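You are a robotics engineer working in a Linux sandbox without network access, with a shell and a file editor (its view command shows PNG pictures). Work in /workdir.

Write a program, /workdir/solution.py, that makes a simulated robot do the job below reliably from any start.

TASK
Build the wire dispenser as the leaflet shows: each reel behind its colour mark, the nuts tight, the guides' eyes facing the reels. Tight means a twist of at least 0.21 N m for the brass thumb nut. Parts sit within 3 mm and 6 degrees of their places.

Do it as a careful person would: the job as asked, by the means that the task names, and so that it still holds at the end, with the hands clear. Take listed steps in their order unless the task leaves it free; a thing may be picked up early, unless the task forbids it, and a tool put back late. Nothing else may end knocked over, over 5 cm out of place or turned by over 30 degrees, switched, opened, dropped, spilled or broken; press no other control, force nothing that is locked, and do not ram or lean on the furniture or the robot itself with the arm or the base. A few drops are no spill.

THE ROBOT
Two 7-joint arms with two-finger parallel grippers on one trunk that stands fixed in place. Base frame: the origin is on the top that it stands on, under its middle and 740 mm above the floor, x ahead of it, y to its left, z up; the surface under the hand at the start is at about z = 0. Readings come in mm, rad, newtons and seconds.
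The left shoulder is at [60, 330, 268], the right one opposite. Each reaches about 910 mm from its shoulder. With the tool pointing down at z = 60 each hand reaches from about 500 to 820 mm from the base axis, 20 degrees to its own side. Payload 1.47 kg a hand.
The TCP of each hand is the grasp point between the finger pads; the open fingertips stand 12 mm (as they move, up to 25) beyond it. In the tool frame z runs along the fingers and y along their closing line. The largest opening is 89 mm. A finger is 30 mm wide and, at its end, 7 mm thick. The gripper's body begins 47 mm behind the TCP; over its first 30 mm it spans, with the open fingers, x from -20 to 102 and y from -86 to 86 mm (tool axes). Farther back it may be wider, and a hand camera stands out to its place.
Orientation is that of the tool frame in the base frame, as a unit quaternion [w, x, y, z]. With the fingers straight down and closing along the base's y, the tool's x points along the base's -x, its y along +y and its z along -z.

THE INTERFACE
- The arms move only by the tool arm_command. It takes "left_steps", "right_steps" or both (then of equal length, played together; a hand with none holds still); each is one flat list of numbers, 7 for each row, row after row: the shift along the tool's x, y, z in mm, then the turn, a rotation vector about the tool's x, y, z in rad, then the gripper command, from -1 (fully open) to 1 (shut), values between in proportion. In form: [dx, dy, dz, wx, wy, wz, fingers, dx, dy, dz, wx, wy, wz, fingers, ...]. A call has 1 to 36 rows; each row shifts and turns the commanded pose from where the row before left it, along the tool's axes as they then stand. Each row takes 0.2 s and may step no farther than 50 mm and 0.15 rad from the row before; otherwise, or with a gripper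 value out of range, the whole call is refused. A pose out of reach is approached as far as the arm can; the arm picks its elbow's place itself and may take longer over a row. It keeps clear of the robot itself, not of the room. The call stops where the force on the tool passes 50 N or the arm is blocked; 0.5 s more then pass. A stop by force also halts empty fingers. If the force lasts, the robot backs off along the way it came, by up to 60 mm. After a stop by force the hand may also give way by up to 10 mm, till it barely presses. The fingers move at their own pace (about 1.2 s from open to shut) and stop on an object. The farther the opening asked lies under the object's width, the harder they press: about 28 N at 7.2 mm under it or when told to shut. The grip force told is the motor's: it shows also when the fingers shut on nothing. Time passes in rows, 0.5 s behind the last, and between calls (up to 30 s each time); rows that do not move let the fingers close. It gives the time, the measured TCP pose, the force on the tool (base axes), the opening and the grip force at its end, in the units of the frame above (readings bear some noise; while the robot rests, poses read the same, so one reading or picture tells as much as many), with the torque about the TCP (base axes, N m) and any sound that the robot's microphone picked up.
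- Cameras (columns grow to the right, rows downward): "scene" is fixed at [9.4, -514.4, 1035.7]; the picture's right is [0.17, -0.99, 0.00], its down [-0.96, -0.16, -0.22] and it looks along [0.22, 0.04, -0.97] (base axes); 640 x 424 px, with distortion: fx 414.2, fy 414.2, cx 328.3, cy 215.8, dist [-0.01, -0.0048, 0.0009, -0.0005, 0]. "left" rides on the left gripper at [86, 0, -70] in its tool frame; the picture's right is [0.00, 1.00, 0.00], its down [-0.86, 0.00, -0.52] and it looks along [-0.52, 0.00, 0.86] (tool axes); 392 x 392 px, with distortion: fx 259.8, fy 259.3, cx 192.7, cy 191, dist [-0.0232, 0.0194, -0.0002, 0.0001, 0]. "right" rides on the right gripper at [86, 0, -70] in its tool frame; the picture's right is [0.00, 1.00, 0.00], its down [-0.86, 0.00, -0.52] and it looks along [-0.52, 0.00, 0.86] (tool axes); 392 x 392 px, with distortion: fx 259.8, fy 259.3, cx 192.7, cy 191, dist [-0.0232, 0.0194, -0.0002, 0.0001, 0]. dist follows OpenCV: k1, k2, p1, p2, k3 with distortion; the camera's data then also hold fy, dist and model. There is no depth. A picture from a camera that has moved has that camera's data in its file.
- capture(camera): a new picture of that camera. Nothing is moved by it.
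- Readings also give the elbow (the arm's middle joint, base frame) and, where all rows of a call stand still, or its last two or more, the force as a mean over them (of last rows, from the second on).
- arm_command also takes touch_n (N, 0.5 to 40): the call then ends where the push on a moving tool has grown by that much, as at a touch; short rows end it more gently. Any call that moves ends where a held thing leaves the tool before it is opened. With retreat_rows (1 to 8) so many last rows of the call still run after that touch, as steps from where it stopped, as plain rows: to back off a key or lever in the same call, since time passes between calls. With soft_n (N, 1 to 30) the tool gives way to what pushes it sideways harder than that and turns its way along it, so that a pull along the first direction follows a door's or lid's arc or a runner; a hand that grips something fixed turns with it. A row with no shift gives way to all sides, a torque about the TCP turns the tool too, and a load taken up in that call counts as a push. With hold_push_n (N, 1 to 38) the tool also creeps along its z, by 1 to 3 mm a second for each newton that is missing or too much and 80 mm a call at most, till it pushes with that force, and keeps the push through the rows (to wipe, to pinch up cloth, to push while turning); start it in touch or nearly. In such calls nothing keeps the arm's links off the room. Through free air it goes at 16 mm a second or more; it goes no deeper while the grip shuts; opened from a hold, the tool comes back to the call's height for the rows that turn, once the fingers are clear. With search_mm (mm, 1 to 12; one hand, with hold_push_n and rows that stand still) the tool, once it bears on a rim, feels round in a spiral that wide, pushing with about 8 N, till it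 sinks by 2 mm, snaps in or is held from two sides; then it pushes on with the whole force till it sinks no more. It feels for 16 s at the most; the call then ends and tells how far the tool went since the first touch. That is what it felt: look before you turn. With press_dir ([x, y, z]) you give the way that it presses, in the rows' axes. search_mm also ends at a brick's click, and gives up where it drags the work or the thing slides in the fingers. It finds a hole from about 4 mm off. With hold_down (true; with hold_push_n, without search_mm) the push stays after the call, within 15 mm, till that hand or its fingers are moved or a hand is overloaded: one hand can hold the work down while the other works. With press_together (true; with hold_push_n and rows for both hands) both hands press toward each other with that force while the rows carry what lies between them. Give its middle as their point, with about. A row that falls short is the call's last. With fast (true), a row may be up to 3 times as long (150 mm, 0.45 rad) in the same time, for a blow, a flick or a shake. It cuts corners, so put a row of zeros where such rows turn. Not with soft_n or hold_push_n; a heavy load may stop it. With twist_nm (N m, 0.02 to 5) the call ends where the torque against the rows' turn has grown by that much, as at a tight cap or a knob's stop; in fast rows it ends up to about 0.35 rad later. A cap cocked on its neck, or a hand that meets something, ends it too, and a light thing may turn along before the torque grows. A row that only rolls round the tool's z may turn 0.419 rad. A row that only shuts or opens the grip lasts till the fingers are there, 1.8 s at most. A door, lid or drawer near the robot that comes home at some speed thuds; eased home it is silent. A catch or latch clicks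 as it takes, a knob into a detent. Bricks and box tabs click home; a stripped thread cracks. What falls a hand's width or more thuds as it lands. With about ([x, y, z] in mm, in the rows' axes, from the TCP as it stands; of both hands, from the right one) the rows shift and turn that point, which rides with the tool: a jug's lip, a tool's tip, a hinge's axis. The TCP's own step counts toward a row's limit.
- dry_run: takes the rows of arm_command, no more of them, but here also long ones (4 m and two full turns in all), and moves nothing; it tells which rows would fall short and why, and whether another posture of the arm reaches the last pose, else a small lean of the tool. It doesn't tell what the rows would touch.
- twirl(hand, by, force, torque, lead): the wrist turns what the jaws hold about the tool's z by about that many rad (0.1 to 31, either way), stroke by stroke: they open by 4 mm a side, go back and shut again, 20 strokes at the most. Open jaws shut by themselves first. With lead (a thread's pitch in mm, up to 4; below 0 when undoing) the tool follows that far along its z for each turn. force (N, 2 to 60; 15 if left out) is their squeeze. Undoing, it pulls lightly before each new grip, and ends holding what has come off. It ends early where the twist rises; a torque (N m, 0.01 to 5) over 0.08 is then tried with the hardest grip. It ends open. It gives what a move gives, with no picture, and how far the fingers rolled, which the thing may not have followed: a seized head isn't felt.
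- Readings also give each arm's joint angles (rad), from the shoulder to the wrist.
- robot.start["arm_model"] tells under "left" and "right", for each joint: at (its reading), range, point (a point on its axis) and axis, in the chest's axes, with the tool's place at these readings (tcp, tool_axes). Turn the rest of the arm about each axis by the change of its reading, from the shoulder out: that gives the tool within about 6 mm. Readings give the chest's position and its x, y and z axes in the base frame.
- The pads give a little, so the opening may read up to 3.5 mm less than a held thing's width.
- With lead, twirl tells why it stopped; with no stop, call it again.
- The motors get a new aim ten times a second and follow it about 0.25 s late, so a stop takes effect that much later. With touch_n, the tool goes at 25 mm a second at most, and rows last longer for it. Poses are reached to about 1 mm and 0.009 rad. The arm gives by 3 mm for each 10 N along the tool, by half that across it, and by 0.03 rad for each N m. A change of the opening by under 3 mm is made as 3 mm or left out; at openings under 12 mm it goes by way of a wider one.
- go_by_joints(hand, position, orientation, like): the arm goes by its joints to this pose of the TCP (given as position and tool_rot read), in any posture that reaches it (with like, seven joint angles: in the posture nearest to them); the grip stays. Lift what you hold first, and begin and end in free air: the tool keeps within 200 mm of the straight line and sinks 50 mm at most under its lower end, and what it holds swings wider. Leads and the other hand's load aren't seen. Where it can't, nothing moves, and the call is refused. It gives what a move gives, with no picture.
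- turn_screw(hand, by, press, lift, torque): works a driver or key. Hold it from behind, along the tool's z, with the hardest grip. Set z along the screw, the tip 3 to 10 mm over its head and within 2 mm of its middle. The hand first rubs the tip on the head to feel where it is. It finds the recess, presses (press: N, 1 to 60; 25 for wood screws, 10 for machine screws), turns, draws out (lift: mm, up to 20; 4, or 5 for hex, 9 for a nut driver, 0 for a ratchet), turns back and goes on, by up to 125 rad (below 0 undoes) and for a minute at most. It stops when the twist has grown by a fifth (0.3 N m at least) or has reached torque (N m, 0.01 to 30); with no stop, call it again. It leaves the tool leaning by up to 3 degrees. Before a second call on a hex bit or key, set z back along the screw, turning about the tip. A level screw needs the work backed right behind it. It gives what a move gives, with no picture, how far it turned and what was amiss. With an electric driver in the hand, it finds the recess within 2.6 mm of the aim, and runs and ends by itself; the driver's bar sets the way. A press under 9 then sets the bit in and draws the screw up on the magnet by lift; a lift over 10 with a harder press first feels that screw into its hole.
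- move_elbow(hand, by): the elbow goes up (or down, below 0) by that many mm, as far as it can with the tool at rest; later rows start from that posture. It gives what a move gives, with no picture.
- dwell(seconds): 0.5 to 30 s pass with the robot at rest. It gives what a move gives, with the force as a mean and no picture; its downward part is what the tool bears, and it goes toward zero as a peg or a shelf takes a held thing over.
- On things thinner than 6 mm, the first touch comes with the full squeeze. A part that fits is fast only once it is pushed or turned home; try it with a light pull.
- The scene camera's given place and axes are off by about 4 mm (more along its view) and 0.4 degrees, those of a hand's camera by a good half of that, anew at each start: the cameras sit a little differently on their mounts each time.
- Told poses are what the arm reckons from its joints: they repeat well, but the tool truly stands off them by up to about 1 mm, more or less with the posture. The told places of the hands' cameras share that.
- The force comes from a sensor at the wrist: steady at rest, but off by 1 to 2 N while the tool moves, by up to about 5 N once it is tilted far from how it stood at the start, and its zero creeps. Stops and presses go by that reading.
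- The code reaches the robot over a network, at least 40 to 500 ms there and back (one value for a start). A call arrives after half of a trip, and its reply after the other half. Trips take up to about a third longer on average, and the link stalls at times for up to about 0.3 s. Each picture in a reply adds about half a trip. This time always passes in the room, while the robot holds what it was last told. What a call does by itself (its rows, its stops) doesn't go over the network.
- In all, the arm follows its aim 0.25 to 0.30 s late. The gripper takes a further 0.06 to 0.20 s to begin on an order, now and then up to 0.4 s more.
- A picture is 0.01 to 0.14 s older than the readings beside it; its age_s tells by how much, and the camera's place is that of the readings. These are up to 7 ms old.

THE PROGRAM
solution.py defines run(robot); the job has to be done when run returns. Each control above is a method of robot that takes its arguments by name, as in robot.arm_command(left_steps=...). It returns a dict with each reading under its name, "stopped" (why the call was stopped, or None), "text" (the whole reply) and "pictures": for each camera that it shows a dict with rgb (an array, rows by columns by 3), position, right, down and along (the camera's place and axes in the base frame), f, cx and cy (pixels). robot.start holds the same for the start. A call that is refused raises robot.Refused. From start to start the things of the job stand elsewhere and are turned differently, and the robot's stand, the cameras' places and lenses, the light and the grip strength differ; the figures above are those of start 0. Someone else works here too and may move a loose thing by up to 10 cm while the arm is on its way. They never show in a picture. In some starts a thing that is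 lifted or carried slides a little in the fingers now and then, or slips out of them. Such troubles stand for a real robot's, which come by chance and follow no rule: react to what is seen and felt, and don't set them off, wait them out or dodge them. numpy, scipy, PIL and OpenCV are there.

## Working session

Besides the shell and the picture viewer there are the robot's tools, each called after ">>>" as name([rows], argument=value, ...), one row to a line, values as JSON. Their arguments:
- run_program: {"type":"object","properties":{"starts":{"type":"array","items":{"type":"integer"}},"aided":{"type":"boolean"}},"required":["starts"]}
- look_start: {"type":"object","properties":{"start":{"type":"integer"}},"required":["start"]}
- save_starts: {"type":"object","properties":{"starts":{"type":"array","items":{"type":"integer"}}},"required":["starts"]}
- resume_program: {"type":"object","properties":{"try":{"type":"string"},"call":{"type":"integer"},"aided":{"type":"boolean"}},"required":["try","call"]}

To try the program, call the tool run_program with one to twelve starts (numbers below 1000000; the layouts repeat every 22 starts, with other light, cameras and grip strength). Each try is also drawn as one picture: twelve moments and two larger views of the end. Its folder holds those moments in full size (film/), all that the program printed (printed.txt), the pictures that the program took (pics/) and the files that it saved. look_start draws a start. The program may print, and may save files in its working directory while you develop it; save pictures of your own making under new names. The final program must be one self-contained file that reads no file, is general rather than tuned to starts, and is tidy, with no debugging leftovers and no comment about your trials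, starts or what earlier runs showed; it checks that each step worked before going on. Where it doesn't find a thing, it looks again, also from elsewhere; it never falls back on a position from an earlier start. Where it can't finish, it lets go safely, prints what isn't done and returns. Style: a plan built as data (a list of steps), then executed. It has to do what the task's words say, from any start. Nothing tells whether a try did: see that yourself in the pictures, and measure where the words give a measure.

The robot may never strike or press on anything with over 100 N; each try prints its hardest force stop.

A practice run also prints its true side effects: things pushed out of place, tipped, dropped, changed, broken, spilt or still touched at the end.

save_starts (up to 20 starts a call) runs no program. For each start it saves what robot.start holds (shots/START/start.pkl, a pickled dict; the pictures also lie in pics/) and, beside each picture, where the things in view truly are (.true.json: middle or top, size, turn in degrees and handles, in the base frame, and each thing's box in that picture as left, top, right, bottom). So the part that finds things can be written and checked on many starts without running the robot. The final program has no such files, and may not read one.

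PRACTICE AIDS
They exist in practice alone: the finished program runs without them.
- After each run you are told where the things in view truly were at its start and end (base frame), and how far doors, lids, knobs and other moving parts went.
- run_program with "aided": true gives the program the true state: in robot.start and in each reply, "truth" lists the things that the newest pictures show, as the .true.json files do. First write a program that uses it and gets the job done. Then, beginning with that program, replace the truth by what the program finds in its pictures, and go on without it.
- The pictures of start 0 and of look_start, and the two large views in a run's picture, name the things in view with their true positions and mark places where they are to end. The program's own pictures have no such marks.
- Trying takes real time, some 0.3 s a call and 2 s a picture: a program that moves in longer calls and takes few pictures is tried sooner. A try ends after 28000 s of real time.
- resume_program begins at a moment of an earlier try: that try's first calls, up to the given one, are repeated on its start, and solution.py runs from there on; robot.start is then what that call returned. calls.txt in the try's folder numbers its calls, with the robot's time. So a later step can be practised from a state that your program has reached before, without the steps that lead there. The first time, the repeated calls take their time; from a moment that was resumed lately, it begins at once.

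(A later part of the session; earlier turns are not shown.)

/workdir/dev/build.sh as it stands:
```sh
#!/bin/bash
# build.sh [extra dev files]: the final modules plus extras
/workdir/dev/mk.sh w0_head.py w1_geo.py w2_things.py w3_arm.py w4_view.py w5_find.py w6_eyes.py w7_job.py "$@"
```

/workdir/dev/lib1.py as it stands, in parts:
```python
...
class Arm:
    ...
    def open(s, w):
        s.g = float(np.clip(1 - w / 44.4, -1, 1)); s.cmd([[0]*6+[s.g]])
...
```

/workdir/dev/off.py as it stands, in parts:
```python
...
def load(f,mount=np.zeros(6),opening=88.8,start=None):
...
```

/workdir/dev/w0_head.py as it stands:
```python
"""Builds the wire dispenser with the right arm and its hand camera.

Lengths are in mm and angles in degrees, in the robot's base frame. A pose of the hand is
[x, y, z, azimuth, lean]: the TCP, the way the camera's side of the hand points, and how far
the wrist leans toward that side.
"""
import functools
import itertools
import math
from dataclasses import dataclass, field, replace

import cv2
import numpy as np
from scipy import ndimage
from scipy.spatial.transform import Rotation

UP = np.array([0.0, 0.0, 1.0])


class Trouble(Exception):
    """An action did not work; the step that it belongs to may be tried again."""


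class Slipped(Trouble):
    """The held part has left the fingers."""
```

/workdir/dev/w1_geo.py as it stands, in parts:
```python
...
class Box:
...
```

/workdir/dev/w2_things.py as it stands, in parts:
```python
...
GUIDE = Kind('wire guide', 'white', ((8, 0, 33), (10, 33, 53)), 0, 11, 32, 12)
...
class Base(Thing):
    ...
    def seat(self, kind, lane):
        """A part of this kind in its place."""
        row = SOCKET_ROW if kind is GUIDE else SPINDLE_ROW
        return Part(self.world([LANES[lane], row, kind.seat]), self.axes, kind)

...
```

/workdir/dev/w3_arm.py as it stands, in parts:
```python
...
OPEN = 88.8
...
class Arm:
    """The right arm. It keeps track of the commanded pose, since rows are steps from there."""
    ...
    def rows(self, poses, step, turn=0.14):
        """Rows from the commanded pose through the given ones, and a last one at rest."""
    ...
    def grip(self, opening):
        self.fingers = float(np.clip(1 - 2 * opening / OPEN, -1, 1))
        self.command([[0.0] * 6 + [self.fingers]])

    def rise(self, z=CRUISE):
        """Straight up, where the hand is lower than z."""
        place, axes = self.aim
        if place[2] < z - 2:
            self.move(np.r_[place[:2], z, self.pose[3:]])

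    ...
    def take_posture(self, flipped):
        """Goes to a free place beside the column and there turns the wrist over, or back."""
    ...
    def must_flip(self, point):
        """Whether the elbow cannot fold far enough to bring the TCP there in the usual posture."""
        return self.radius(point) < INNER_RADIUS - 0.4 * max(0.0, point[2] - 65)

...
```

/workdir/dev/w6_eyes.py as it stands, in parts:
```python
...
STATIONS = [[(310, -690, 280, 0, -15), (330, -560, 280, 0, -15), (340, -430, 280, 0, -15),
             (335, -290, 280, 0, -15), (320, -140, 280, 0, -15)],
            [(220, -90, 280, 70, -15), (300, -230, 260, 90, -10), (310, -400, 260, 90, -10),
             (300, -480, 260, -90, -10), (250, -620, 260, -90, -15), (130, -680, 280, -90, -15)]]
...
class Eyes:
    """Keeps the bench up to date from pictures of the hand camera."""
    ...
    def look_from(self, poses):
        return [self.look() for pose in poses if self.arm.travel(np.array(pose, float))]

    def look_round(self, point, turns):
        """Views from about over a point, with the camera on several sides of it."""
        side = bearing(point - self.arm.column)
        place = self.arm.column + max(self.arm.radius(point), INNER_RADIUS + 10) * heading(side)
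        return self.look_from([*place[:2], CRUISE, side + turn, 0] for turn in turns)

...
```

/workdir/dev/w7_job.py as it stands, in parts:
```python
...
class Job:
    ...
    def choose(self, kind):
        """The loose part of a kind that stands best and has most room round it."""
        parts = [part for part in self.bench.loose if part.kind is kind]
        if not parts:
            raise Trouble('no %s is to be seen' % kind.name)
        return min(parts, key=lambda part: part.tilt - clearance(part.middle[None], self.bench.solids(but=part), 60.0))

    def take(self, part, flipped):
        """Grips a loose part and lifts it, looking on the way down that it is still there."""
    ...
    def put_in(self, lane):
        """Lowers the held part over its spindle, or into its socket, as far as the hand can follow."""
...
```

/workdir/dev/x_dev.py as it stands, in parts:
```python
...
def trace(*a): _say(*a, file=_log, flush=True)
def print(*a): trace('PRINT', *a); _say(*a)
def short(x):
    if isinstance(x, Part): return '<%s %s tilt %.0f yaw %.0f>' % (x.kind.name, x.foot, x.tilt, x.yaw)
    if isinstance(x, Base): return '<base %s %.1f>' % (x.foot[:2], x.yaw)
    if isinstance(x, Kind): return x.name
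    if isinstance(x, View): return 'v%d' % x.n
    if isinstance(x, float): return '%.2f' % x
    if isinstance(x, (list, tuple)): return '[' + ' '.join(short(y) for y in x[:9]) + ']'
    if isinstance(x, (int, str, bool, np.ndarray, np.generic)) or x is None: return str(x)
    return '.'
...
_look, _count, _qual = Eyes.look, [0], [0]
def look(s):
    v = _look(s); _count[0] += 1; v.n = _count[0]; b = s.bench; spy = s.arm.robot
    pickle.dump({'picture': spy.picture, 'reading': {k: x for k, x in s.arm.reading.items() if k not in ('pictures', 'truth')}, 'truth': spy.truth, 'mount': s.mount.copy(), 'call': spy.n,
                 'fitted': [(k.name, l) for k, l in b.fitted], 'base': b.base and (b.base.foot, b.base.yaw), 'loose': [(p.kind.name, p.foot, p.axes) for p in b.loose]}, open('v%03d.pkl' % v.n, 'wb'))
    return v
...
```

View /workdir/tmp/a.png

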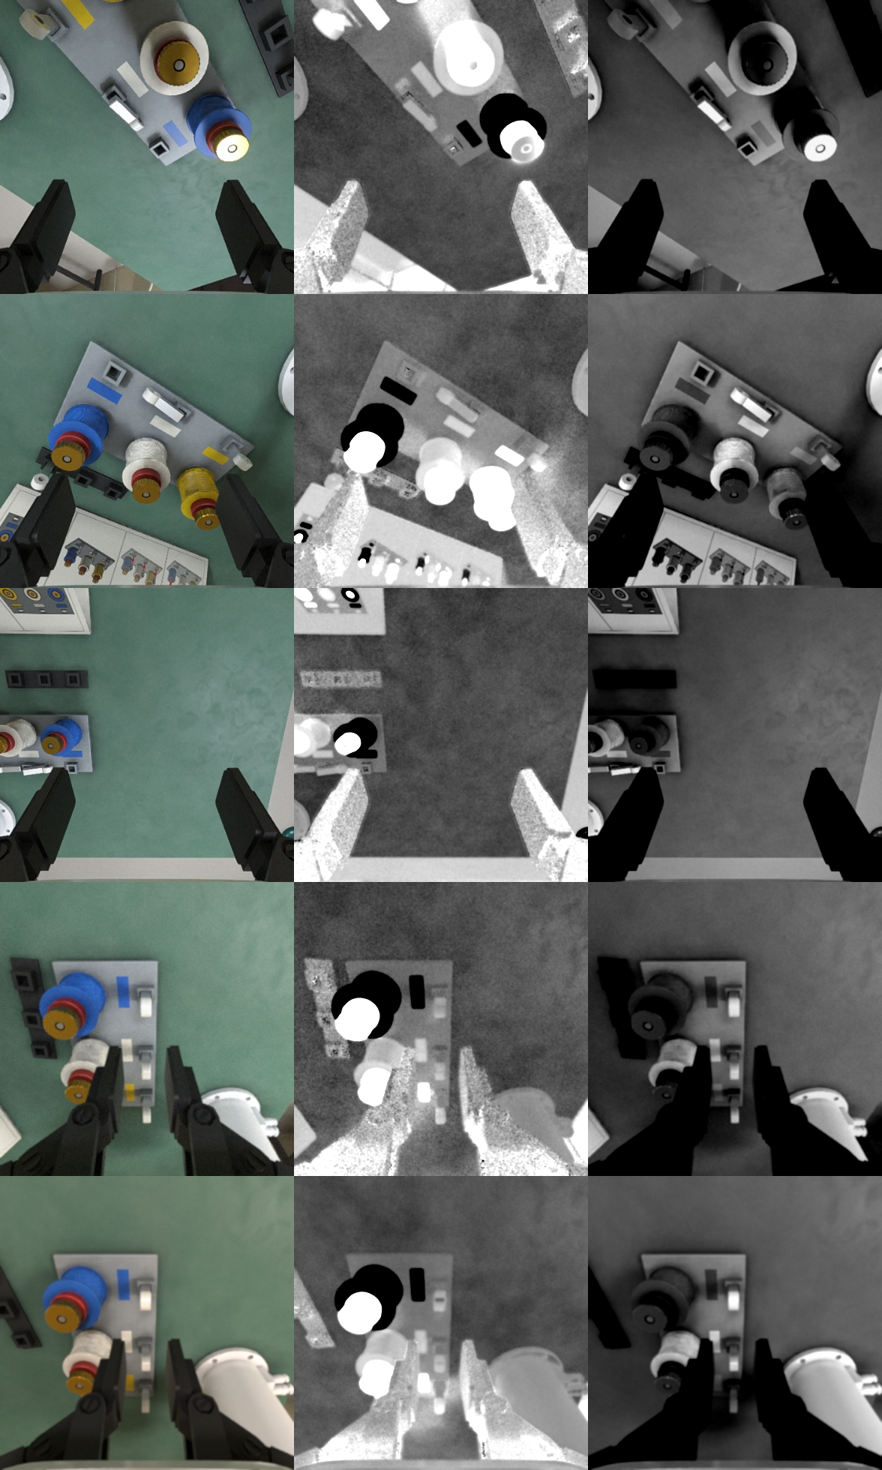

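```bash
cd /workdir; python - <<'EOF'
s=open('dev/x_dev.py').read()
s=s.replace("""'fitted': [(k.name, l)""","""'fixtures': [(f.middle, f.axes, f.half) for f in b.fixtures], 'fitted': [(k.name, l)""")
s=s.replace("""    if isinstance(x, (list, tuple)): return '[' + ' '.join(short(y) for y in x[:9]) + ']'""","""    if isinstance(x, list) and x and isinstance(x[0], (np.ndarray, Box, Cylinder)): return '.'
    if isinstance(x, (list, tuple)): return '[' + ' '.join(short(y) for y in x[:12]) + ']'""")
open('dev/x_dev.py','w').write(s)
EOF
cat > dev/x_drop.py <<'EOF'


# ---- dev only: lets a part fall after so many rows
import zlib
Arm.drop_after = None
_command = Arm.command
def command(s, rows, **options):
    if s.drop_after is not None:
        if len(rows) > s.drop_after and not options:
            k, s.drop_after = s.drop_after, None
            wide = float(np.clip(1 - 2 * (s.opening + 10) / OPEN, -1, 1))
            late = [[*row[:6], wide] for row in (rows + [[0.0] * 7] * 4)[k:k + 4]]
            _command(s, rows[:k] + late)
            trace('   DROPPED near', s.position)
            _command(s, [[0.0] * 6 + [s.fingers]])
            s.aim = s.position, s.axes
            raise Slipped('the part has left the fingers')
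        s.drop_after = max(0, s.drop_after - len(rows))
    return _command(s, rows, **options)
Arm.command = command
def rng_of(job):
    if not hasattr(job, 'rng'): job.rng = np.random.default_rng(zlib.crc32(job.arm.robot.start['pictures']['right']['rgb'].tobytes()))
    return job.rng
EOF
cat > dev/x_data.py <<'EOF'


# ---- dev only: dataset of dropped parts
_mount = Job.mount
ORDER = ['brake hub', 'wire reel', 'clamp hub', 'thumb nut', 'wire guide']
drops = []
def mount(s, kind, lane):
    rng = rng_of(s)
    if not hasattr(s, 'level'): s.level = rng.choice([0, 1, 2, 2, 3, 3]); trace('level', s.level)
    rank = [kind.name.endswith(n) for n in ORDER].index(True)
    if rank < s.level: return _mount(s, kind, lane)
    arm = s.arm
    try:
        part = s.choose(kind)
        s.take(part, arm.must_flip(s.bench.base.seat(kind, lane).foot) or None)
        arm.drop_after = int(rng.integers(0, 16))
        s.put_in(lane)
    except Slipped: pass
    except Trouble as t:
        trace('TROUBLE', t); arm.drop_after = None; arm.rise()
        if s.held is None:
            if 'part' in dir() and part in s.bench.loose: s.bench.loose.remove(part)
            return
    arm.drop_after = None; s.held = None; where = arm.position
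    arm.grip(OPEN); arm.rise()
    if arm.flipped: arm.take_posture(False)
    first, seen = _count[0] + 1, {}
    for st in STATIONS[0]:
        s.eyes.look_from([st])
        for t in arm.robot.truth: seen[t['name'], tuple(t['centre'])] = t
    known = [p.middle for p in s.bench.loose if p.kind is kind] + [s.bench.base.seat(*e).middle for e in s.bench.fitted if e[0] is kind] + [d['truth']['centre'] for d in drops if d['truth'] and d['kind'] == kind.name]
    new = [t for t in seen.values() if t['name'] == kind.name and all(np.linalg.norm(np.subtract(t['centre'], k)) > 6 for k in known)]
    last = _count[0]
    if new: s.eyes.look_round(np.array(new[0]['centre']), (135, 45, -45, -135))
    drops.append(dict(kind=kind.name, lane=lane, where=where, truth=new[0] if new else None, far=list(range(first, last + 1)), close=list(range(last + 1, _count[0] + 1))))
    trace('DROP', drops[-1]); pickle.dump(drops, open('drops.pkl', 'wb'))
    if new:
        c = np.array(new[0]['centre']); s.bench.fixtures.append(Box(c, np.eye(3), [kind.radius if kind is not GUIDE else 15] * 2 + [kind.radius]))
Job.mount = mount
PLAN = [(n, mount if a is _mount else a, g) for n, a, g in PLAN if not n.startswith(('tighten', 'make room'))]
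_survey = Eyes.survey
def survey(s):
    if not s.bench.marks: _survey(s)
Eyes.survey = survey
ATTEMPTS = 2
EOF
dev/build.sh x_dev.py x_drop.py x_data.py
```

```text
(no output)
```

>>> run_program(starts=[30,31,33,34,36,37,38,40,41,47], aided=true)

```text
start 30: the program ran to its end; ended at 1095 s after 846 calls; force stops 0; side effects: none; picture: runs/021_start30/film.png
truly, at the start (base frame, mm): dispenser base middle [221.0, -446.0, 46.0], turned -77.0 degrees; brake hub middle [415.0, -512.0, 9.0], turned 174.0 degrees; yellow wire reel middle [377.0, -254.0, 23.0], turned 177.0 degrees; clamp hub middle [82.0, -519.0, 9.0], turned -148.0 degrees; wire guide middle [368.0, -458.0, 30.0], turned -90.0 degrees; brake hub middle [395.0, -405.0, 9.0], turned 172.0 degrees; white wire reel middle [258.0, -259.0, 23.0], turned -173.0 degrees; clamp hub middle [188.0, -620.0, 9.0], turned -156.0 degrees; wire guide middle [368.0, -510.0, 30.0], turned -90.0 degrees; brake hub middle [231.0, -144.0, 9.0], turned 156.0 degrees; blue wire reel middle [157.0, -249.0, 23.0], turned 164.0 degrees; clamp hub middle [308.0, -629.0, 9.0], turned -151.0 degrees; wire guide middle [368.0, -562.0, 30.0], turned -90.0 degrees; brass thumb nut middle [114.0, -633.0, 7.0], turned 174.0 degrees; brass thumb nut middle [242.0, -687.0, 7.0], turned 159.0 degrees; brass thumb nut middle [299.0, -698.0, 7.0], turned 152.0 degrees
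truly, at the end (base frame, mm): dispenser base middle [221.0, -446.0, 46.0], turned -77.0 degrees; brake hub middle [249.0, -440.0, 21.0], turned -126.0 degrees; yellow wire reel middle [310.0, -325.0, 23.0], turned -176.0 degrees; clamp hub middle [228.0, -404.0, 21.0], turned 5.0 degrees; wire guide middle [176.0, -457.0, 38.0], turned -77.0 degrees; brake hub middle [268.0, -527.0, 21.0], turned 173.0 degrees; white wire reel middle [221.0, -250.0, 23.0], turned -63.0 degrees; clamp hub middle [268.0, -526.0, 39.0], turned -156.0 degrees; wire guide middle [403.0, -402.0, 6.0], turned -39.0 degrees; brake hub middle [229.0, -354.0, 21.0], turned 155.0 degrees; blue wire reel middle [88.0, -144.0, 28.0], turned 116.0 degrees; clamp hub middle [249.0, -440.0, 39.0], turned -120.0 degrees; wire guide middle [347.0, -528.0, 10.0], turned -18.0 degrees; brass thumb nut middle [216.0, -454.0, 19.0], turned -137.0 degrees; brass thumb nut middle [268.0, -526.0, 92.0], turned 177.0 degrees; brass thumb nut middle [269.0, -465.0, 24.0], turned -64.0 degrees
The dispenser is built.

start 31: the program ran to its end; ended at 168 s after 141 calls; force stops 0; side effects: none; picture: runs/021_start31/film.png
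truly, at the start (base frame, mm): dispenser base middle [206.0, -455.0, 46.0], turned -92.0 degrees; brake hub middle [320.0, -465.0, 9.0], turned -176.0 degrees; yellow wire reel middle [352.0, -241.0, 23.0], turned 177.0 degrees; clamp hub middle [195.0, -665.0, 9.0], turned -171.0 degrees; wire guide middle [368.0, -458.0, 30.0], turned -90.0 degrees; brake hub middle [352.0, -346.0, 9.0], turned 154.0 degrees; white wire reel middle [235.0, -261.0, 23.0], turned -173.0 degrees; clamp hub middle [284.0, -653.0, 9.0], turned 170.0 degrees; wire guide middle [368.0, -510.0, 30.0], turned -90.0 degrees; brake hub middle [255.0, -123.0, 9.0], turned 175.0 degrees; blue wire reel middle [127.0, -167.0, 23.0], turned -153.0 degrees; clamp hub middle [307.0, -594.0, 9.0], turned -164.0 degrees; wire guide middle [368.0, -562.0, 30.0], turned -90.0 degrees; brass thumb nut middle [204.0, -741.0, 7.0], turned -165.0 degrees; brass thumb nut middle [257.0, -738.0, 7.0], turned 173.0 degrees; brass thumb nut middle [407.0, -666.0, 7.0], turned 144.0 degrees
truly, at the end (base frame, mm): dispenser base middle [206.0, -455.0, 46.0], turned -92.0 degrees; brake hub middle [232.0, -544.0, 21.0], turned -167.0 degrees; yellow wire reel middle [327.0, -304.0, 23.0], turned -169.0 degrees; wire guide middle [368.0, -458.0, 30.0], turned -90.0 degrees; brake hub middle [234.0, -456.0, 21.0], turned 151.0 degrees; white wire reel middle [235.0, -261.0, 23.0], turned -173.0 degrees; wire guide middle [368.0, -510.0, 30.0], turned -90.0 degrees; brake hub middle [237.0, -368.0, 21.0], turned 176.0 degrees; blue wire reel middle [127.0, -167.0, 23.0], turned -153.0 degrees; clamp hub middle [307.0, -594.0, 9.0], turned -164.0 degrees; wire guide middle [368.0, -562.0, 30.0], turned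 -90.0 degrees; brass thumb nut middle [407.0, -666.0, 7.0], turned 144.0 degrees; leaflet middle [537.0, -371.0, 133.0], turned -93.0 degrees; small latch lock middle [360.0, 210.0, 19.0], turned -90.0 degrees; leaflet middle [529.0, 350.0, 133.0], turned -90.0 degrees; small retainer middle [360.0, 140.0, 7.0], turned -82.0 degrees
reel 1: the yellow wire reel is not where it was
reel 1: the yellow wire reel is not where it was
Not done: reel 1, reel 2, reel 3, clamp hub 1, clamp hub 2, clamp hub 3, nut 1, nut 2, nut 3, guide 1, guide 2, guide 3.

start 33: the program ran to its end; ended at 998 s after 741 calls; force stops 0; side effects: none; picture: runs/021_start33/film.png
truly, at the start (base frame, mm): dispenser base middle [233.0, -437.0, 46.0], turned -93.0 degrees; brake hub middle [396.0, -376.0, 9.0], turned -160.0 degrees; yellow wire reel middle [346.0, -247.0, 23.0], turned -171.0 degrees; clamp hub middle [99.0, -533.0, 9.0], turned -146.0 degrees; wire guide middle [368.0, -458.0, 30.0], turned -90.0 degrees; brake hub middle [371.0, -312.0, 9.0], turned -180.0 degrees; white wire reel middle [262.0, -257.0, 23.0], turned -169.0 degrees; clamp hub middle [272.0, -663.0, 9.0], turned 160.0 degrees; wire guide middle [368.0, -510.0, 30.0], turned -90.0 degrees; brake hub middle [264.0, -146.0, 9.0], turned 170.0 degrees; blue wire reel middle [154.0, -218.0, 23.0], turned -161.0 degrees; clamp hub middle [398.0, -609.0, 9.0], turned 168.0 degrees; wire guide middle [368.0, -562.0, 30.0], turned -90.0 degrees; brass thumb nut middle [174.0, -730.0, 7.0], turned -157.0 degrees; brass thumb nut middle [238.0, -721.0, 7.0], turned 155.0 degrees; brass thumb nut middle [404.0, -667.0, 7.0], turned 166.0 degrees
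truly, at the end (base frame, mm): dispenser base middle [233.0, -437.0, 46.0], turned -93.0 degrees; brake hub middle [261.0, -439.0, 21.0], turned -166.0 degrees; yellow wire reel middle [427.0, -272.0, 23.0], turned 34.0 degrees; wire guide middle [342.0, -459.0, 16.0], turned -84.0 degrees; brake hub middle [255.0, -527.0, 21.0], turned 172.0 degrees; white wire reel middle [261.0, -438.0, 45.0], turned -168.0 degrees; clamp hub middle [261.0, -439.0, 69.0], turned -177.0 degrees; wire guide middle [368.0, -509.0, 30.0], turned -90.0 degrees; brake hub middle [266.0, -351.0, 21.0], turned 169.0 degrees; blue wire reel middle [311.0, -564.0, 27.0], turned -8.0 degrees; clamp hub middle [366.0, -706.0, 11.0], turned -2.0 degrees; wire guide middle [422.0, -578.0, 8.0], turned 85.0 degrees; brass thumb nut middle [261.0, -439.0, 92.0], turned -175.0 degrees; brass thumb nut middle [256.0, -527.0, 92.0], turned 160.0 degrees; leaflet middle [575.0, -392.0, 133.0], turned -101.0 degrees; small latch lock middle [360.0, 210.0, 19.0], turned -90.0 degrees
The dispenser is built.

start 34: the program ran to its end; ended at 126 s after 83 calls; force stops 0; side effects: none; picture: runs/021_start34/film.png
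truly, at the start (base frame, mm): dispenser base middle [218.0, -442.0, 46.0], turned -92.0 degrees; brake hub middle [370.0, -392.0, 9.0], turned -156.0 degrees; yellow wire reel middle [380.0, -248.0, 23.0], turned -163.0 degrees; clamp hub middle [192.0, -674.0, 9.0], turned 151.0 degrees; wire guide middle [368.0, -458.0, 30.0], turned -90.0 degrees; brake hub middle [337.0, -322.0, 9.0], turned 170.0 degrees; white wire reel middle [201.0, -258.0, 23.0], turned 176.0 degrees; clamp hub middle [242.0, -610.0, 9.0], turned 179.0 degrees; wire guide middle [368.0, -510.0, 30.0], turned -90.0 degrees; brake hub middle [301.0, -174.0, 9.0], turned 167.0 degrees; blue wire reel middle [181.0, -149.0, 23.0], turned -179.0 degrees; clamp hub middle [356.0, -619.0, 9.0], turned 159.0 degrees; wire guide middle [368.0, -562.0, 30.0], turned -90.0 degrees; brass thumb nut middle [147.0, -603.0, 7.0], turned 158.0 degrees; brass thumb nut middle [259.0, -745.0, 7.0], turned -167.0 degrees; brass thumb nut middle [294.0, -684.0, 7.0], turned 171.0 degrees
truly, at the end (base frame, mm): dispenser base middle [218.0, -442.0, 46.0], turned -92.0 degrees; brake hub middle [370.0, -392.0, 9.0], turned -156.0 degrees; yellow wire reel middle [380.0, -248.0, 23.0], turned -163.0 degrees; clamp hub middle [192.0, -674.0, 9.0], turned 151.0 degrees; wire guide middle [368.0, -458.0, 30.0], turned -90.0 degrees; brake hub middle [277.0, -252.0, 9.0], turned 169.0 degrees; white wire reel middle [201.0, -258.0, 23.0], turned 176.0 degrees; clamp hub middle [242.0, -610.0, 9.0], turned 179.0 degrees; wire guide middle [368.0, -510.0, 30.0], turned -90.0 degrees; brake hub middle [248.0, -355.0, 21.0], turned 165.0 degrees; blue wire reel middle [181.0, -149.0, 23.0], turned -179.0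 degrees; clamp hub middle [356.0, -619.0, 9.0], turned 159.0 degrees; wire guide middle [368.0, -562.0, 30.0], turned -90.0 degrees; brass thumb nut middle [147.0, -603.0, 7.0], turned 158.0 degrees; brass thumb nut middle [259.0, -745.0, 7.0], turned -167.0 degrees; brass thumb nut middle [294.0, -684.0, 7.0], turned 171.0 degrees
brake hub 2: the fingers did not close on the brake hub
brake hub 2: the brake hub is not where it was
Not done: brake hub 2, brake hub 3, reel 1, reel 2, reel 3, clamp hub 1, clamp hub 2, clamp hub 3, nut 1, nut 2, nut 3, guide 1, guide 2, guide 3.

start 36: the program ran to its end; ended at 1124 s after 778 calls; force stops 0; side effects: reel nut was dropped, not set down; white reel was dropped, not set down; reel nut was dropped, not set down; picture: runs/021_start36/film.png
truly, at the start (base frame, mm): dispenser base middle [225.0, -444.0, 46.0], turned -87.0 degrees; brake hub middle [362.0, -372.0, 9.0], turned -173.0 degrees; yellow wire reel middle [301.0, -256.0, 23.0], turned 179.0 degrees; clamp hub middle [186.0, -636.0, 9.0], turned 150.0 degrees; wire guide middle [368.0, -458.0, 30.0], turned -90.0 degrees; brake hub middle [374.0, -270.0, 9.0], turned -177.0 degrees; white wire reel middle [187.0, -267.0, 23.0], turned 175.0 degrees; clamp hub middle [289.0, -615.0, 9.0], turned -175.0 degrees; wire guide middle [368.0, -510.0, 30.0], turned -90.0 degrees; brake hub middle [232.0, -157.0, 9.0], turned 171.0 degrees; blue wire reel middle [118.0, -184.0, 23.0], turned 168.0 degrees; clamp hub middle [378.0, -627.0, 9.0], turned -178.0 degrees; wire guide middle [368.0, -562.0, 30.0], turned -90.0 degrees; brass thumb nut middle [107.0, -667.0, 7.0], turned -168.0 degrees; brass thumb nut middle [232.0, -696.0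, 7.0], turned 178.0 degrees; brass thumb nut middle [317.0, -685.0, 7.0], turned 148.0 degrees
truly, at the end (base frame, mm): dispenser base middle [225.0, -444.0, 46.0], turned -87.0 degrees; brake hub middle [253.0, -442.0, 21.0], turned -171.0 degrees; yellow wire reel middle [247.0, -355.0, 45.0], turned -178.0 degrees; clamp hub middle [182.0, -702.0, 9.0], turned 100.0 degrees; wire guide middle [426.0, -588.0, 6.0], turned -179.0 degrees; brake hub middle [258.0, -531.0, 21.0], turned -173.0 degrees; white wire reel middle [315.0, -267.0, 23.0], turned 99.0 degrees; clamp hub middle [253.0, -442.0, 39.0], turned -120.0 degrees; wire guide middle [433.0, -435.0, 8.0], turned -87.0 degrees; brake hub middle [248.0, -355.0, 21.0], turned 176.0 degrees; blue wire reel middle [276.0, -490.0, 44.0], turned 150.0 degrees; clamp hub middle [258.0, -530.0, 39.0], turned 126.0 degrees; wire guide middle [227.0, -477.0, 20.0], turned -6.0 degrees; brass thumb nut middle [175.0, -475.0, 19.0], turned 130.0 degrees; brass thumb nut middle [258.0, -530.0, 92.0], turned -167.0 degrees; brass thumb nut middle [338.0, -605.0, 7.0], turned 161.0 degrees
The dispenser is built.

start 37: the program ran to its end; ended at 734 s after 640 calls; force stops 0; side effects: none; picture: runs/021_start37/film.png
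truly, at the start (base frame, mm): dispenser base middle [222.0, -457.0, 46.0], turned -77.0 degrees; brake hub middle [363.0, -397.0, 9.0], turned -166.0 degrees; yellow wire reel middle [336.0, -246.0, 23.0], turned 170.0 degrees; clamp hub middle [142.0, -654.0, 9.0], turned -176.0 degrees; wire guide middle [368.0, -458.0, 30.0], turned -90.0 degrees; brake hub middle [425.0, -306.0, 9.0], turned -166.0 degrees; white wire reel middle [219.0, -263.0, 23.0], turned 146.0 degrees; clamp hub middle [278.0, -637.0, 9.0], turned 165.0 degrees; wire guide middle [368.0, -510.0, 30.0], turned -90.0 degrees; brake hub middle [223.0, -178.0, 9.0], turned 175.0 degrees; clamp hub middle [357.0, -650.0, 9.0], turned -165.0 degrees; wire guide middle [368.0, -562.0, 30.0], turned -90.0 degrees; brass thumb nut middle [210.0, -702.0, 7.0], turned 151.0 degrees; brass thumb nut middle [289.0, -690.0, 7.0], turned -176.0 degrees; brass thumb nut middle [423.0, -610.0, 7.0], turned 161.0 degrees; small retainer middle [360.0, 140.0, 7.0], turned -82.0 degrees
truly, at the end (base frame, mm): dispenser base middle [222.0, -457.0, 46.0], turned -77.0 degrees; brake hub middle [269.0, -537.0, 21.0], turned -169.0 degrees; yellow wire reel middle [231.0, -365.0, 45.0], turned 167.0 degrees; clamp hub middle [274.0, -595.0, 9.0], turned -57.0 degrees; wire guide middle [197.0, -553.0, 38.0], turned -77.0 degrees; brake hub middle [250.0, -452.0, 21.0], turned -152.0 degrees; white wire reel middle [250.0, -452.0, 45.0], turned 145.0 degrees; clamp hub middle [269.0, -537.0, 69.0], turned 164.0 degrees; wire guide middle [327.0, -530.0, 6.0], turned 46.0 degrees; brake hub middle [230.0, -365.0, 21.0], turned 176.0 degrees; blue wire reel middle [269.0, -536.0, 45.0], turned 124.0 degrees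; clamp hub middle [348.0, -702.0, 9.0], turned -166.0 degrees; wire guide middle [356.0, -596.0, 13.0], turned 1.0 degrees; brass thumb nut middle [238.0, -411.0, 19.0], turned 138.0 degrees; brass thumb nut middle [249.0, -451.0, 92.0], turned -155.0 degrees; brass thumb nut middle [331.0, -574.0, 7.0], turned -156.0 degrees
The dispenser is built.

start 38: the program ran to its end; ended at 836 s after 703 calls; force stops 0; side effects: none; picture: runs/021_start38/film.png
truly, at the start (base frame, mm): dispenser base middle [230.0, -448.0, 46.0], turned -101.0 degrees; brake hub middle [364.0, -375.0, 9.0], turned 168.0 degrees; yellow wire reel middle [301.0, -244.0, 23.0], turned 173.0 degrees; clamp hub middle [134.0, -624.0, 9.0], turned 175.0 degrees; wire guide middle [368.0, -458.0, 30.0], turned -90.0 degrees; brake hub middle [415.0, -287.0, 9.0], turned 155.0 degrees; white wire reel middle [155.0, -258.0, 23.0], turned 169.0 degrees; clamp hub middle [249.0, -648.0, 9.0], turned 165.0 degrees; wire guide middle [368.0, -510.0, 30.0], turned -90.0 degrees; brake hub middle [311.0, -166.0, 9.0], turned 147.0 degrees; blue wire reel middle [199.0, -154.0, 23.0], turned 179.0 degrees; clamp hub middle [330.0, -629.0, 9.0], turned 177.0 degrees; wire guide middle [368.0, -562.0, 30.0], turned -90.0 degrees; brass thumb nut middle [81.0, -658.0, 7.0], turned -175.0 degrees; brass thumb nut middle [192.0, -698.0, 7.0], turned -148.0 degrees; brass thumb nut middle [347.0, -680.0, 7.0], turned 178.0 degrees
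truly, at the end (base frame, mm): dispenser base middle [230.0, -448.0, 46.0], turned -101.0 degrees; brake hub middle [258.0, -453.0, 21.0], turned 167.0 degrees; yellow wire reel middle [273.0, -367.0, 45.0], turned 180.0 degrees; clamp hub middle [248.0, -494.0, 21.0], turned -174.0 degrees; wire guide middle [368.0, -458.0, 30.0], turned -90.0 degrees; brake hub middle [273.0, -367.0, 21.0], turned 156.0 degrees; white wire reel middle [155.0, -258.0, 23.0], turned 169.0 degrees; clamp hub middle [273.0, -367.0, 69.0], turned -166.0 degrees; wire guide middle [368.0, -510.0, 30.0], turned -90.0 degrees; brake hub middle [240.0, -539.0, 21.0], turned 155.0 degrees; blue wire reel middle [380.0, -303.0, 23.0], turned 127.0 degrees; clamp hub middle [241.0, -540.0, 39.0], turned -179.0 degrees; wire guide middle [136.0, -385.0, 8.0], turned -117.0 degrees; brass thumb nut middle [171.0, -610.0, 7.0], turned -148.0 degrees; brass thumb nut middle [257.0, -453.0, 92.0], turned -97.0 degrees; brass thumb nut middle [241.0, -539.0, 92.0], turned 175.0 degrees
The dispenser is built.

start 40: the program ran to its end; ended at 1098 s after 663 calls; force stops 0; side effects: reel nut was dropped, not set down; reel nut was dropped, not set down; white reel was dropped, not set down; picture: runs/021_start40/film.png
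truly, at the start (base frame, mm): dispenser base middle [241.0, -470.0, 46.0], turned -89.0 degrees; brake hub middle [345.0, -396.0, 9.0], turned -169.0 degrees; yellow wire reel middle [337.0, -246.0, 23.0], turned -167.0 degrees; clamp hub middle [97.0, -612.0, 9.0], turned -149.0 degrees; wire guide middle [368.0, -458.0, 30.0], turned -90.0 degrees; brake hub middle [371.0, -312.0, 9.0], turned -180.0 degrees; white wire reel middle [232.0, -263.0, 23.0], turned -178.0 degrees; clamp hub middle [263.0, -632.0, 9.0], turned 177.0 degrees; wire guide middle [368.0, -510.0, 30.0], turned -90.0 degrees; brake hub middle [371.0, -157.0, 9.0], turned 167.0 degrees; blue wire reel middle [152.0, -271.0, 23.0], turned 166.0 degrees; clamp hub middle [351.0, -679.0, 9.0], turned 165.0 degrees; wire guide middle [368.0, -562.0, 30.0], turned -90.0 degrees; brass thumb nut middle [159.0, -712.0, 7.0], turned 155.0 degrees; brass thumb nut middle [294.0, -715.0, 7.0], turned -179.0 degrees; brass thumb nut middle [213.0, -706.0, 7.0], turned 172.0 degrees
truly, at the end (base frame, mm): dispenser base middle [241.0, -469.0, 46.0], turned -89.0 degrees; brake hub middle [269.0, -557.0, 21.0], turned 176.0 degrees; yellow wire reel middle [267.0, -380.0, 45.0], turned -165.0 degrees; clamp hub middle [267.0, -380.0, 69.0], turned -148.0 degrees; wire guide middle [368.0, -458.0, 30.0], turned -90.0 degrees; brake hub middle [269.0, -468.0, 21.0], turned -176.0 degrees; white wire reel middle [299.0, -243.0, 23.0], turned 163.0 degrees; clamp hub middle [187.0, -708.0, 17.0], turned -139.0 degrees; wire guide middle [368.0, -510.0, 30.0], turned -90.0 degrees; blue wire reel middle [325.0, -491.0, 30.0], turned 69.0 degrees; clamp hub middle [318.0, -786.0, 11.0], turned 5.0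 degrees; wire guide middle [322.0, -565.0, 6.0], turned -165.0 degrees; brass thumb nut middle [271.0, -417.0, 26.0], turned -173.0 degrees; brass thumb nut middle [245.0, -482.0, 25.0], turned -42.0 degrees; brass thumb nut middle [188.0, -493.0, 26.0], turned -42.0 degrees; leaflet middle [530.0, -573.0, 133.0], turned -83.0 degrees
The dispenser is built.

start 41: the program ran to its end; ended at 779 s after 615 calls; force stops 0; side effects: none; picture: runs/021_start41/film.png
truly, at the start (base frame, mm): dispenser base middle [246.0, -437.0, 46.0], turned -94.0 degrees; brake hub middle [370.0, -398.0, 9.0], turned 176.0 degrees; yellow wire reel middle [310.0, -253.0, 23.0], turned -176.0 degrees; clamp hub middle [189.0, -615.0, 9.0], turned -155.0 degrees; wire guide middle [368.0, -458.0, 30.0], turned -90.0 degrees; brake hub middle [390.0, -289.0, 9.0], turned 179.0 degrees; white wire reel middle [190.0, -256.0, 23.0], turned 170.0 degrees; clamp hub middle [291.0, -609.0, 9.0], turned 168.0 degrees; wire guide middle [368.0, -510.0, 30.0], turned -90.0 degrees; brake hub middle [323.0, -169.0, 9.0], turned -155.0 degrees; blue wire reel middle [147.0, -164.0, 23.0], turned 178.0 degrees; clamp hub middle [427.0, -626.0, 9.0], turned -161.0 degrees; wire guide middle [368.0, -562.0, 30.0], turned -90.0 degrees; brass thumb nut middle [193.0, -689.0, 7.0], turned 142.0 degrees; brass thumb nut middle [266.0, -728.0, 7.0], turned 178.0 degrees; brass thumb nut middle [326.0, -685.0, 7.0], turned -174.0 degrees
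truly, at the end (base frame, mm): dispenser base middle [246.0, -437.0, 46.0], turned -94.0 degrees; yellow wire reel middle [280.0, -351.0, 45.0], turned 180.0 degrees; wire guide middle [323.0, -513.0, 12.0], turned -79.0 degrees; brake hub middle [281.0, -351.0, 21.0], turned 177.0 degrees; white wire reel middle [275.0, -439.0, 45.0], turned 167.0 degrees; clamp hub middle [268.0, -526.0, 69.0], turned 164.0 degrees; wire guide middle [244.0, -362.0, 20.0], turned 130.0 degrees; brake hub middle [275.0, -439.0, 21.0], turned -155.0 degrees; blue wire reel middle [268.0, -526.0, 45.0], turned 174.0 degrees; clamp hub middle [274.0, -439.0, 69.0], turned -165.0 degrees; wire guide middle [508.0, -627.0, 6.0], turned 43.0 degrees; brass thumb nut middle [110.0, -700.0, 7.0], turned 155.0 degrees; brass thumb nut middle [277.0, -614.0, 7.0], turned -175.0 degrees; brass thumb nut middle [274.0, -439.0, 92.0], turned -161.0 degrees; leaflet middle [596.0, -379.0, 133.0], turned -95.0 degrees; small latch lock middle [360.0, 210.0, 19.0], turned -90.0 degrees
The dispenser is built.

start 47: the program ran to its end; ended at 133 s after 108 calls; force stops 0; side effects: none; picture: runs/021_start47/film.png
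truly, at the start (base frame, mm): dispenser base middle [219.0, -444.0, 46.0], turned -88.0 degrees; brake hub middle [353.0, -396.0, 9.0], turned -155.0 degrees; yellow wire reel middle [303.0, -242.0, 23.0], turned 177.0 degrees; clamp hub middle [173.0, -622.0, 9.0], turned -162.0 degrees; wire guide middle [368.0, -458.0, 30.0], turned -90.0 degrees; brake hub middle [339.0, -310.0, 9.0], turned 178.0 degrees; white wire reel middle [167.0, -262.0, 23.0], turned -175.0 degrees; clamp hub middle [241.0, -664.0, 9.0], turned 151.0 degrees; wire guide middle [368.0, -510.0, 30.0], turned -90.0 degrees; brake hub middle [299.0, -167.0, 9.0], turned 175.0 degrees; blue wire reel middle [183.0, -149.0, 23.0], turned -176.0 degrees; clamp hub middle [306.0, -642.0, 9.0], turned 168.0 degrees; wire guide middle [368.0, -562.0, 30.0], turned -90.0 degrees; brass thumb nut middle [157.0, -697.0, 7.0], turned 162.0 degrees; brass thumb nut middle [258.0, -725.0, 7.0], turned 174.0 degrees; brass thumb nut middle [424.0, -652.0, 7.0], turned 156.0 degrees
truly, at the end (base frame, mm): dispenser base middle [219.0, -444.0, 46.0], turned -88.0 degrees; brake hub middle [405.0, -324.0, 9.0], turned -164.0 degrees; yellow wire reel middle [303.0, -242.0, 23.0], turned 177.0 degrees; clamp hub middle [173.0, -622.0, 9.0], turned -162.0 degrees; wire guide middle [368.0, -458.0, 30.0], turned -90.0 degrees; brake hub middle [244.0, -354.0, 21.0], turned -177.0 degrees; white wire reel middle [167.0, -262.0, 23.0], turned -175.0 degrees; clamp hub middle [241.0, -664.0, 9.0], turned 151.0 degrees; wire guide middle [368.0, -510.0, 30.0], turned -90.0 degrees; brake hub middle [247.0, -443.0, 21.0], turned 180.0 degrees; blue wire reel middle [183.0, -149.0, 23.0], turned -176.0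 degrees; clamp hub middle [306.0, -642.0, 9.0], turned 168.0 degrees; wire guide middle [368.0, -562.0, 30.0], turned -90.0 degrees; brass thumb nut middle [157.0, -697.0, 7.0], turned 162.0 degrees; brass thumb nut middle [258.0, -725.0, 7.0], turned 174.0 degrees; leaflet middle [542.0, -387.0, 133.0], turned -95.0 degrees
brake hub 3: the fingers did not close on the brake hub
brake hub 3: the brake hub is not where it was
Not done: brake hub 3, reel 1, reel 2, reel 3, clamp hub 1, clamp hub 2, clamp hub 3, nut 1, nut 2, nut 3, guide 1, guide 2, guide 3.
```

```bash
cd /workdir; python - <<'EOF'
import pickle,glob,numpy as np
np.set_printoptions(precision=0,suppress=True)
for f in sorted(glob.glob('runs/021_*/drops.pkl')):
    print(f)
    for d in pickle.load(open(f,'rb')):
        t=d['truth']
        print('  %-17s L%d from %s -> %s'%(d['kind'],d['lane'],d['where'], t and (t['centre'],t['tilt'],t['foot_top_z'])), len(d['close']))
EOF
grep -h -E "TROUBLE|left the tool|thud" runs/021_*/trace.txt | cut -c1-150 | sed -E 's/call [0-9]+ //; s/\[[^]]*\]//' | sort | uniq -c
```

```text
runs/021_start30/drops.pkl
  brake hub         L0 from [ 228. -355.  120.] -> ([229.0, -354.0, 21.0], 0, [12.0, 30.0]) 4
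  brake hub         L1 from [ 248. -440.  132.] -> ([249.0, -440.0, 21.0], 0, [12.0, 30.0]) 4
  brake hub         L2 from [ 267. -526.  119.] -> ([268.0, -527.0, 21.0], 0, [12.0, 30.0]) 4
  yellow wire reel  L0 from [ 250. -349.  165.] -> ([310.0, -325.0, 23.0], 0, [0.0, 46.0]) 4
  white wire reel   L1 from [ 263. -406.  165.] -> ([215.0, -250.0, 23.0], 180, [0.0, 46.0]) 4
  blue wire reel    L2 from [ 267. -271.  165.] -> ([88.0, -144.0, 28.0], 90, [-11.0, 67.0]) 4
  clamp hub         L0 from [ 229. -354.  165.] -> ([228.0, -404.0, 21.0], 180, [12.0, 30.0]) 4
  clamp hub         L1 from [ 248. -441.  164.] -> ([248.0, -441.0, 39.0], 0, [30.0, 48.0]) 4
  clamp hub         L2 from [ 267. -527.  127.] -> ([268.0, -526.0, 39.0], 0, [30.0, 48.0]) 4
  brass thumb nut   L0 from [ 240. -391.  165.] -> ([216.0, -454.0, 19.0], 180, [12.0, 26.0]) 4
  brass thumb nut   L1 from [ 247. -440.  164.] -> ([269.0, -465.0, 24.0], 154, [9.0, 39.0]) 4
  brass thumb nut   L2 from [ 267. -526.  136.] -> ([268.0, -526.0, 92.0], 0, [85.0, 99.0]) 4
  wire guide        L0 from [ 368. -563.  166.] -> ([347.0, -528.0, 10.0], 89, [0.0, 20.0]) 4
  wire guide        L1 from [ 175. -457.   98.] -> ([176.0, -457.0, 38.0], 0, [12.0, 65.0]) 4
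  wire guide        L2 from [ 367. -511.  165.] -> ([403.0, -402.0, 6.0], 90, [0.0, 11.0]) 4
runs/021_start33/drops.pkl
  yellow wire reel  L0 from [ 267. -353.  164.] -> ([427.0, -272.0, 23.0], 180, [0.0, 46.0]) 4
  white wire reel   L1 from [ 261. -440.  146.] -> ([262.0, -439.0, 45.0], 0, [22.0, 68.0]) 4
  blue wire reel    L2 from [ 256. -527.  164.] -> ([308.0, -564.0, 28.0], 90, [-8.0, 64.0]) 4
  clamp hub         L0 from [ 267. -352.  165.] -> ([209.0, -483.0, 23.0], 36, [2.0, 43.0]) 4
  clamp hub         L1 from [ 262. -440.  164.] -> ([261.0, -439.0, 69.0], 0, [60.0, 78.0]) 4
  clamp hub         L2 from [ 256. -529.  165.] -> ([366.0, -706.0, 11.0], 36, [-10.0, 31.0]) 4
  brass thumb nut   L0 from [ 298. -531.  166.] -> ([267.0, -652.0, 7.0], 180, [0.0, 14.0]) 4
  brass thumb nut   L1 from [ 262. -440.  165.] -> ([261.0, -439.0, 92.0], 0, [85.0, 99.0]) 4
  brass thumb nut   L2 from [ 255. -529.  137.] -> ([256.0, -527.0, 92.0], 0, [85.0, 99.0]) 4
  wire guide        L0 from [ 368. -459.  164.] -> ([342.0, -459.0, 16.0], 66, [-1.0, 32.0]) 4
  wire guide        L1 from [ 368. -511.   81.] -> ([368.0, -509.0, 30.0], 0, [4.0, 57.0]) 4
  wire guide        L2 from [ 368. -563.  166.] -> ([422.0, -578.0, 8.0], 84, [-5.0, 21.0]) 4
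runs/021_start36/drops.pkl
  yellow wire reel  L0 from [ 248. -355.  146.] -> ([248.0, -355.0, 45.0], 0, [22.0, 68.0]) 4
  white wire reel   L1 from [ 266. -378.  164.] -> ([315.0, -267.0, 23.0], 180, [0.0, 46.0]) 4
  blue wire reel    L2 from [ 258. -530.  165.] -> ([275.0, -492.0, 44.0], 105, [5.0, 83.0]) 4
  clamp hub         L0 from [ 249. -354.  164.] -> ([182.0, -702.0, 9.0], 180, [0.0, 18.0]) 4
  clamp hub         L1 from [ 253. -443.  141.] -> ([253.0, -442.0, 39.0], 0, [30.0, 48.0]) 4
  clamp hub         L2 from [ 257. -530.  141.] -> ([258.0, -531.0, 39.0], 0, [30.0, 48.0]) 4
  brass thumb nut   L0 from [ 337. -536.  165.] -> ([338.0, -605.0, 7.0], 0, [0.0, 14.0]) 4
  brass thumb nut   L1 from [ 251. -463.  165.] -> ([175.0, -475.0, 19.0], 180, [12.0, 26.0]) 4
  brass thumb nut   L2 from [ 257. -530.  124.] -> ([258.0, -530.0, 92.0], 0, [85.0, 99.0]) 4
  wire guide        L0 from [ 368. -510.  166.] -> ([433.0, -435.0, 8.0], 84, [-5.0, 21.0]) 4
  wire guide        L1 from [ 178. -447.  165.] -> ([227.0, -477.0, 20.0], 84, [7.0, 33.0]) 4
  wire guide        L2 from [ 368. -459.  166.] -> ([426.0, -588.0, 6.0], 90, [0.0, 11.0]) 4
runs/021_start37/drops.pkl
  clamp hub         L0 from [ 243. -505.  164.] -> ([274.0, -595.0, 9.0], 180, [0.0, 18.0]) 4
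  clamp hub         L2 from [ 270. -538.  139.] -> ([269.0, -537.0, 69.0], 0, [60.0, 78.0]) 4
  brass thumb nut   L0 from [ 229. -366.  135.] -> ([238.0, -411.0, 19.0], 0, [12.0, 26.0]) 4
  brass thumb nut   L1 from [ 250. -452.  135.] -> ([249.0, -451.0, 92.0], 0, [85.0, 99.0]) 4
  brass thumb nut   L2 from [ 270. -537.  164.] -> ([331.0, -574.0, 7.0], 0, [0.0, 14.0]) 4
  wire guide        L0 from [ 368. -511.  166.] -> ([327.0, -530.0, 6.0], 90, [0.0, 11.0]) 4
  wire guide        L1 from [ 368. -563.  166.] -> ([356.0, -596.0, 13.0], 98, [-2.0, 28.0]) 4
  wire guide        L2 from [ 197. -554.   96.] -> ([197.0, -553.0, 38.0], 0, [12.0, 65.0]) 4
runs/021_start38/drops.pkl
  yellow wire reel  L0 from [ 273. -366.  146.] -> ([273.0, -367.0, 45.0], 0, [22.0, 68.0]) 4
  blue wire reel    L2 from [ 301. -425.  164.] -> ([380.0, -303.0, 23.0], 180, [0.0, 46.0]) 4
  clamp hub         L0 from [ 273. -366.  140.] -> ([273.0, -367.0, 69.0], 0, [60.0, 78.0]) 4
  clamp hub         L1 from [ 257. -454.  165.] -> ([248.0, -494.0, 21.0], 0, [12.0, 30.0]) 4
  clamp hub         L2 from [ 240. -538.  140.] -> ([241.0, -540.0, 39.0], 0, [30.0, 48.0]) 4
  brass thumb nut   L0 from [ 228. -552.  165.] -> ([171.0, -610.0, 7.0], 0, [0.0, 14.0]) 4
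  brass thumb nut   L1 from [ 257. -453.  136.] -> ([257.0, -453.0, 92.0], 0, [85.0, 99.0]) 4
  brass thumb nut   L2 from [ 240. -540.  124.] -> ([241.0, -539.0, 92.0], 0, [85.0, 99.0]) 4
  wire guide        L0 from [ 200. -352.  165.] -> ([136.0, -385.0, 8.0], 84, [-5.0, 21.0]) 4
  wire guide        L1 from [ 367. -510.  166.] -> ([368.0, -510.0, 30.0], 0, [4.0, 57.0]) 4
  wire guide        L2 from [ 367. -458.  166.] -> ([368.0, -458.0, 30.0], 0, [4.0, 57.0]) 4
runs/021_start40/drops.pkl
  yellow wire reel  L0 from [ 266. -380.  146.] -> ([267.0, -381.0, 45.0], 0, [22.0, 68.0]) 4
  white wire reel   L1 from [ 270. -445.  165.] -> ([299.0, -243.0, 23.0], 180, [0.0, 46.0]) 4
  blue wire reel    L2 from [ 269. -556.  164.] -> ([326.0, -491.0, 30.0], 162, [-2.0, 62.0]) 4
  clamp hub         L0 from [ 268. -380.  140.] -> ([267.0, -381.0, 69.0], 0, [60.0, 78.0]) 4
  clamp hub         L1 from [ 306. -530.  164.] -> ([318.0, -786.0, 11.0], 36, [-10.0, 31.0]) 4
  clamp hub         L2 from [ 271. -556.  165.] -> ([314.0, -595.0, 17.0], 90, [-7.0, 41.0]) 4
  brass thumb nut   L0 from [ 298. -427.  166.] -> ([245.0, -482.0, 25.0], 143, [8.0, 43.0]) 4
  brass thumb nut   L1 from [ 269. -467.  163.] -> ([271.0, -417.0, 26.0], 66, [5.0, 46.0]) 4
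  brass thumb nut   L2 from [ 269. -556.  135.] -> ([188.0, -493.0, 26.0], 90, [6.0, 45.0]) 4
  wire guide        L1 from [ 194. -469.  166.] -> ([368.0, -458.0, 30.0], 0, [4.0, 57.0]) 4
runs/021_start41/drops.pkl
  brass thumb nut   L0 from [ 262. -604.  165.] -> ([110.0, -700.0, 7.0], 0, [0.0, 14.0]) 4
  brass thumb nut   L1 from [ 275. -437.  136.] -> ([274.0, -439.0, 92.0], 0, [85.0, 99.0]) 4
  brass thumb nut   L2 from [ 268. -525.  164.] -> ([277.0, -614.0, 7.0], 180, [0.0, 14.0]) 4
  wire guide        L0 from [ 206. -345.   98.] -> ([244.0, -362.0, 20.0], 84, [7.0, 33.0]) 4
  wire guide        L1 from [ 367. -561.  166.] -> ([508.0, -627.0, 6.0], 90, [0.0, 11.0]) 4
  wire guide        L2 from [ 195. -521.  165.] -> ([323.0, -513.0, 12.0], 76, [-1.0, 24.0]) 4
     22    arm_command  heard: thud
      1    arm_command  stopped in row 1 (right hand): the held thing left the tool
      1    arm_command  stopped in row 3 (right hand): the held thing left the tool
     13 TROUBLE no room for the hand
      1 TROUBLE the clamp hub is not where it was
      1 TROUBLE the white wire reel is not where it was
```

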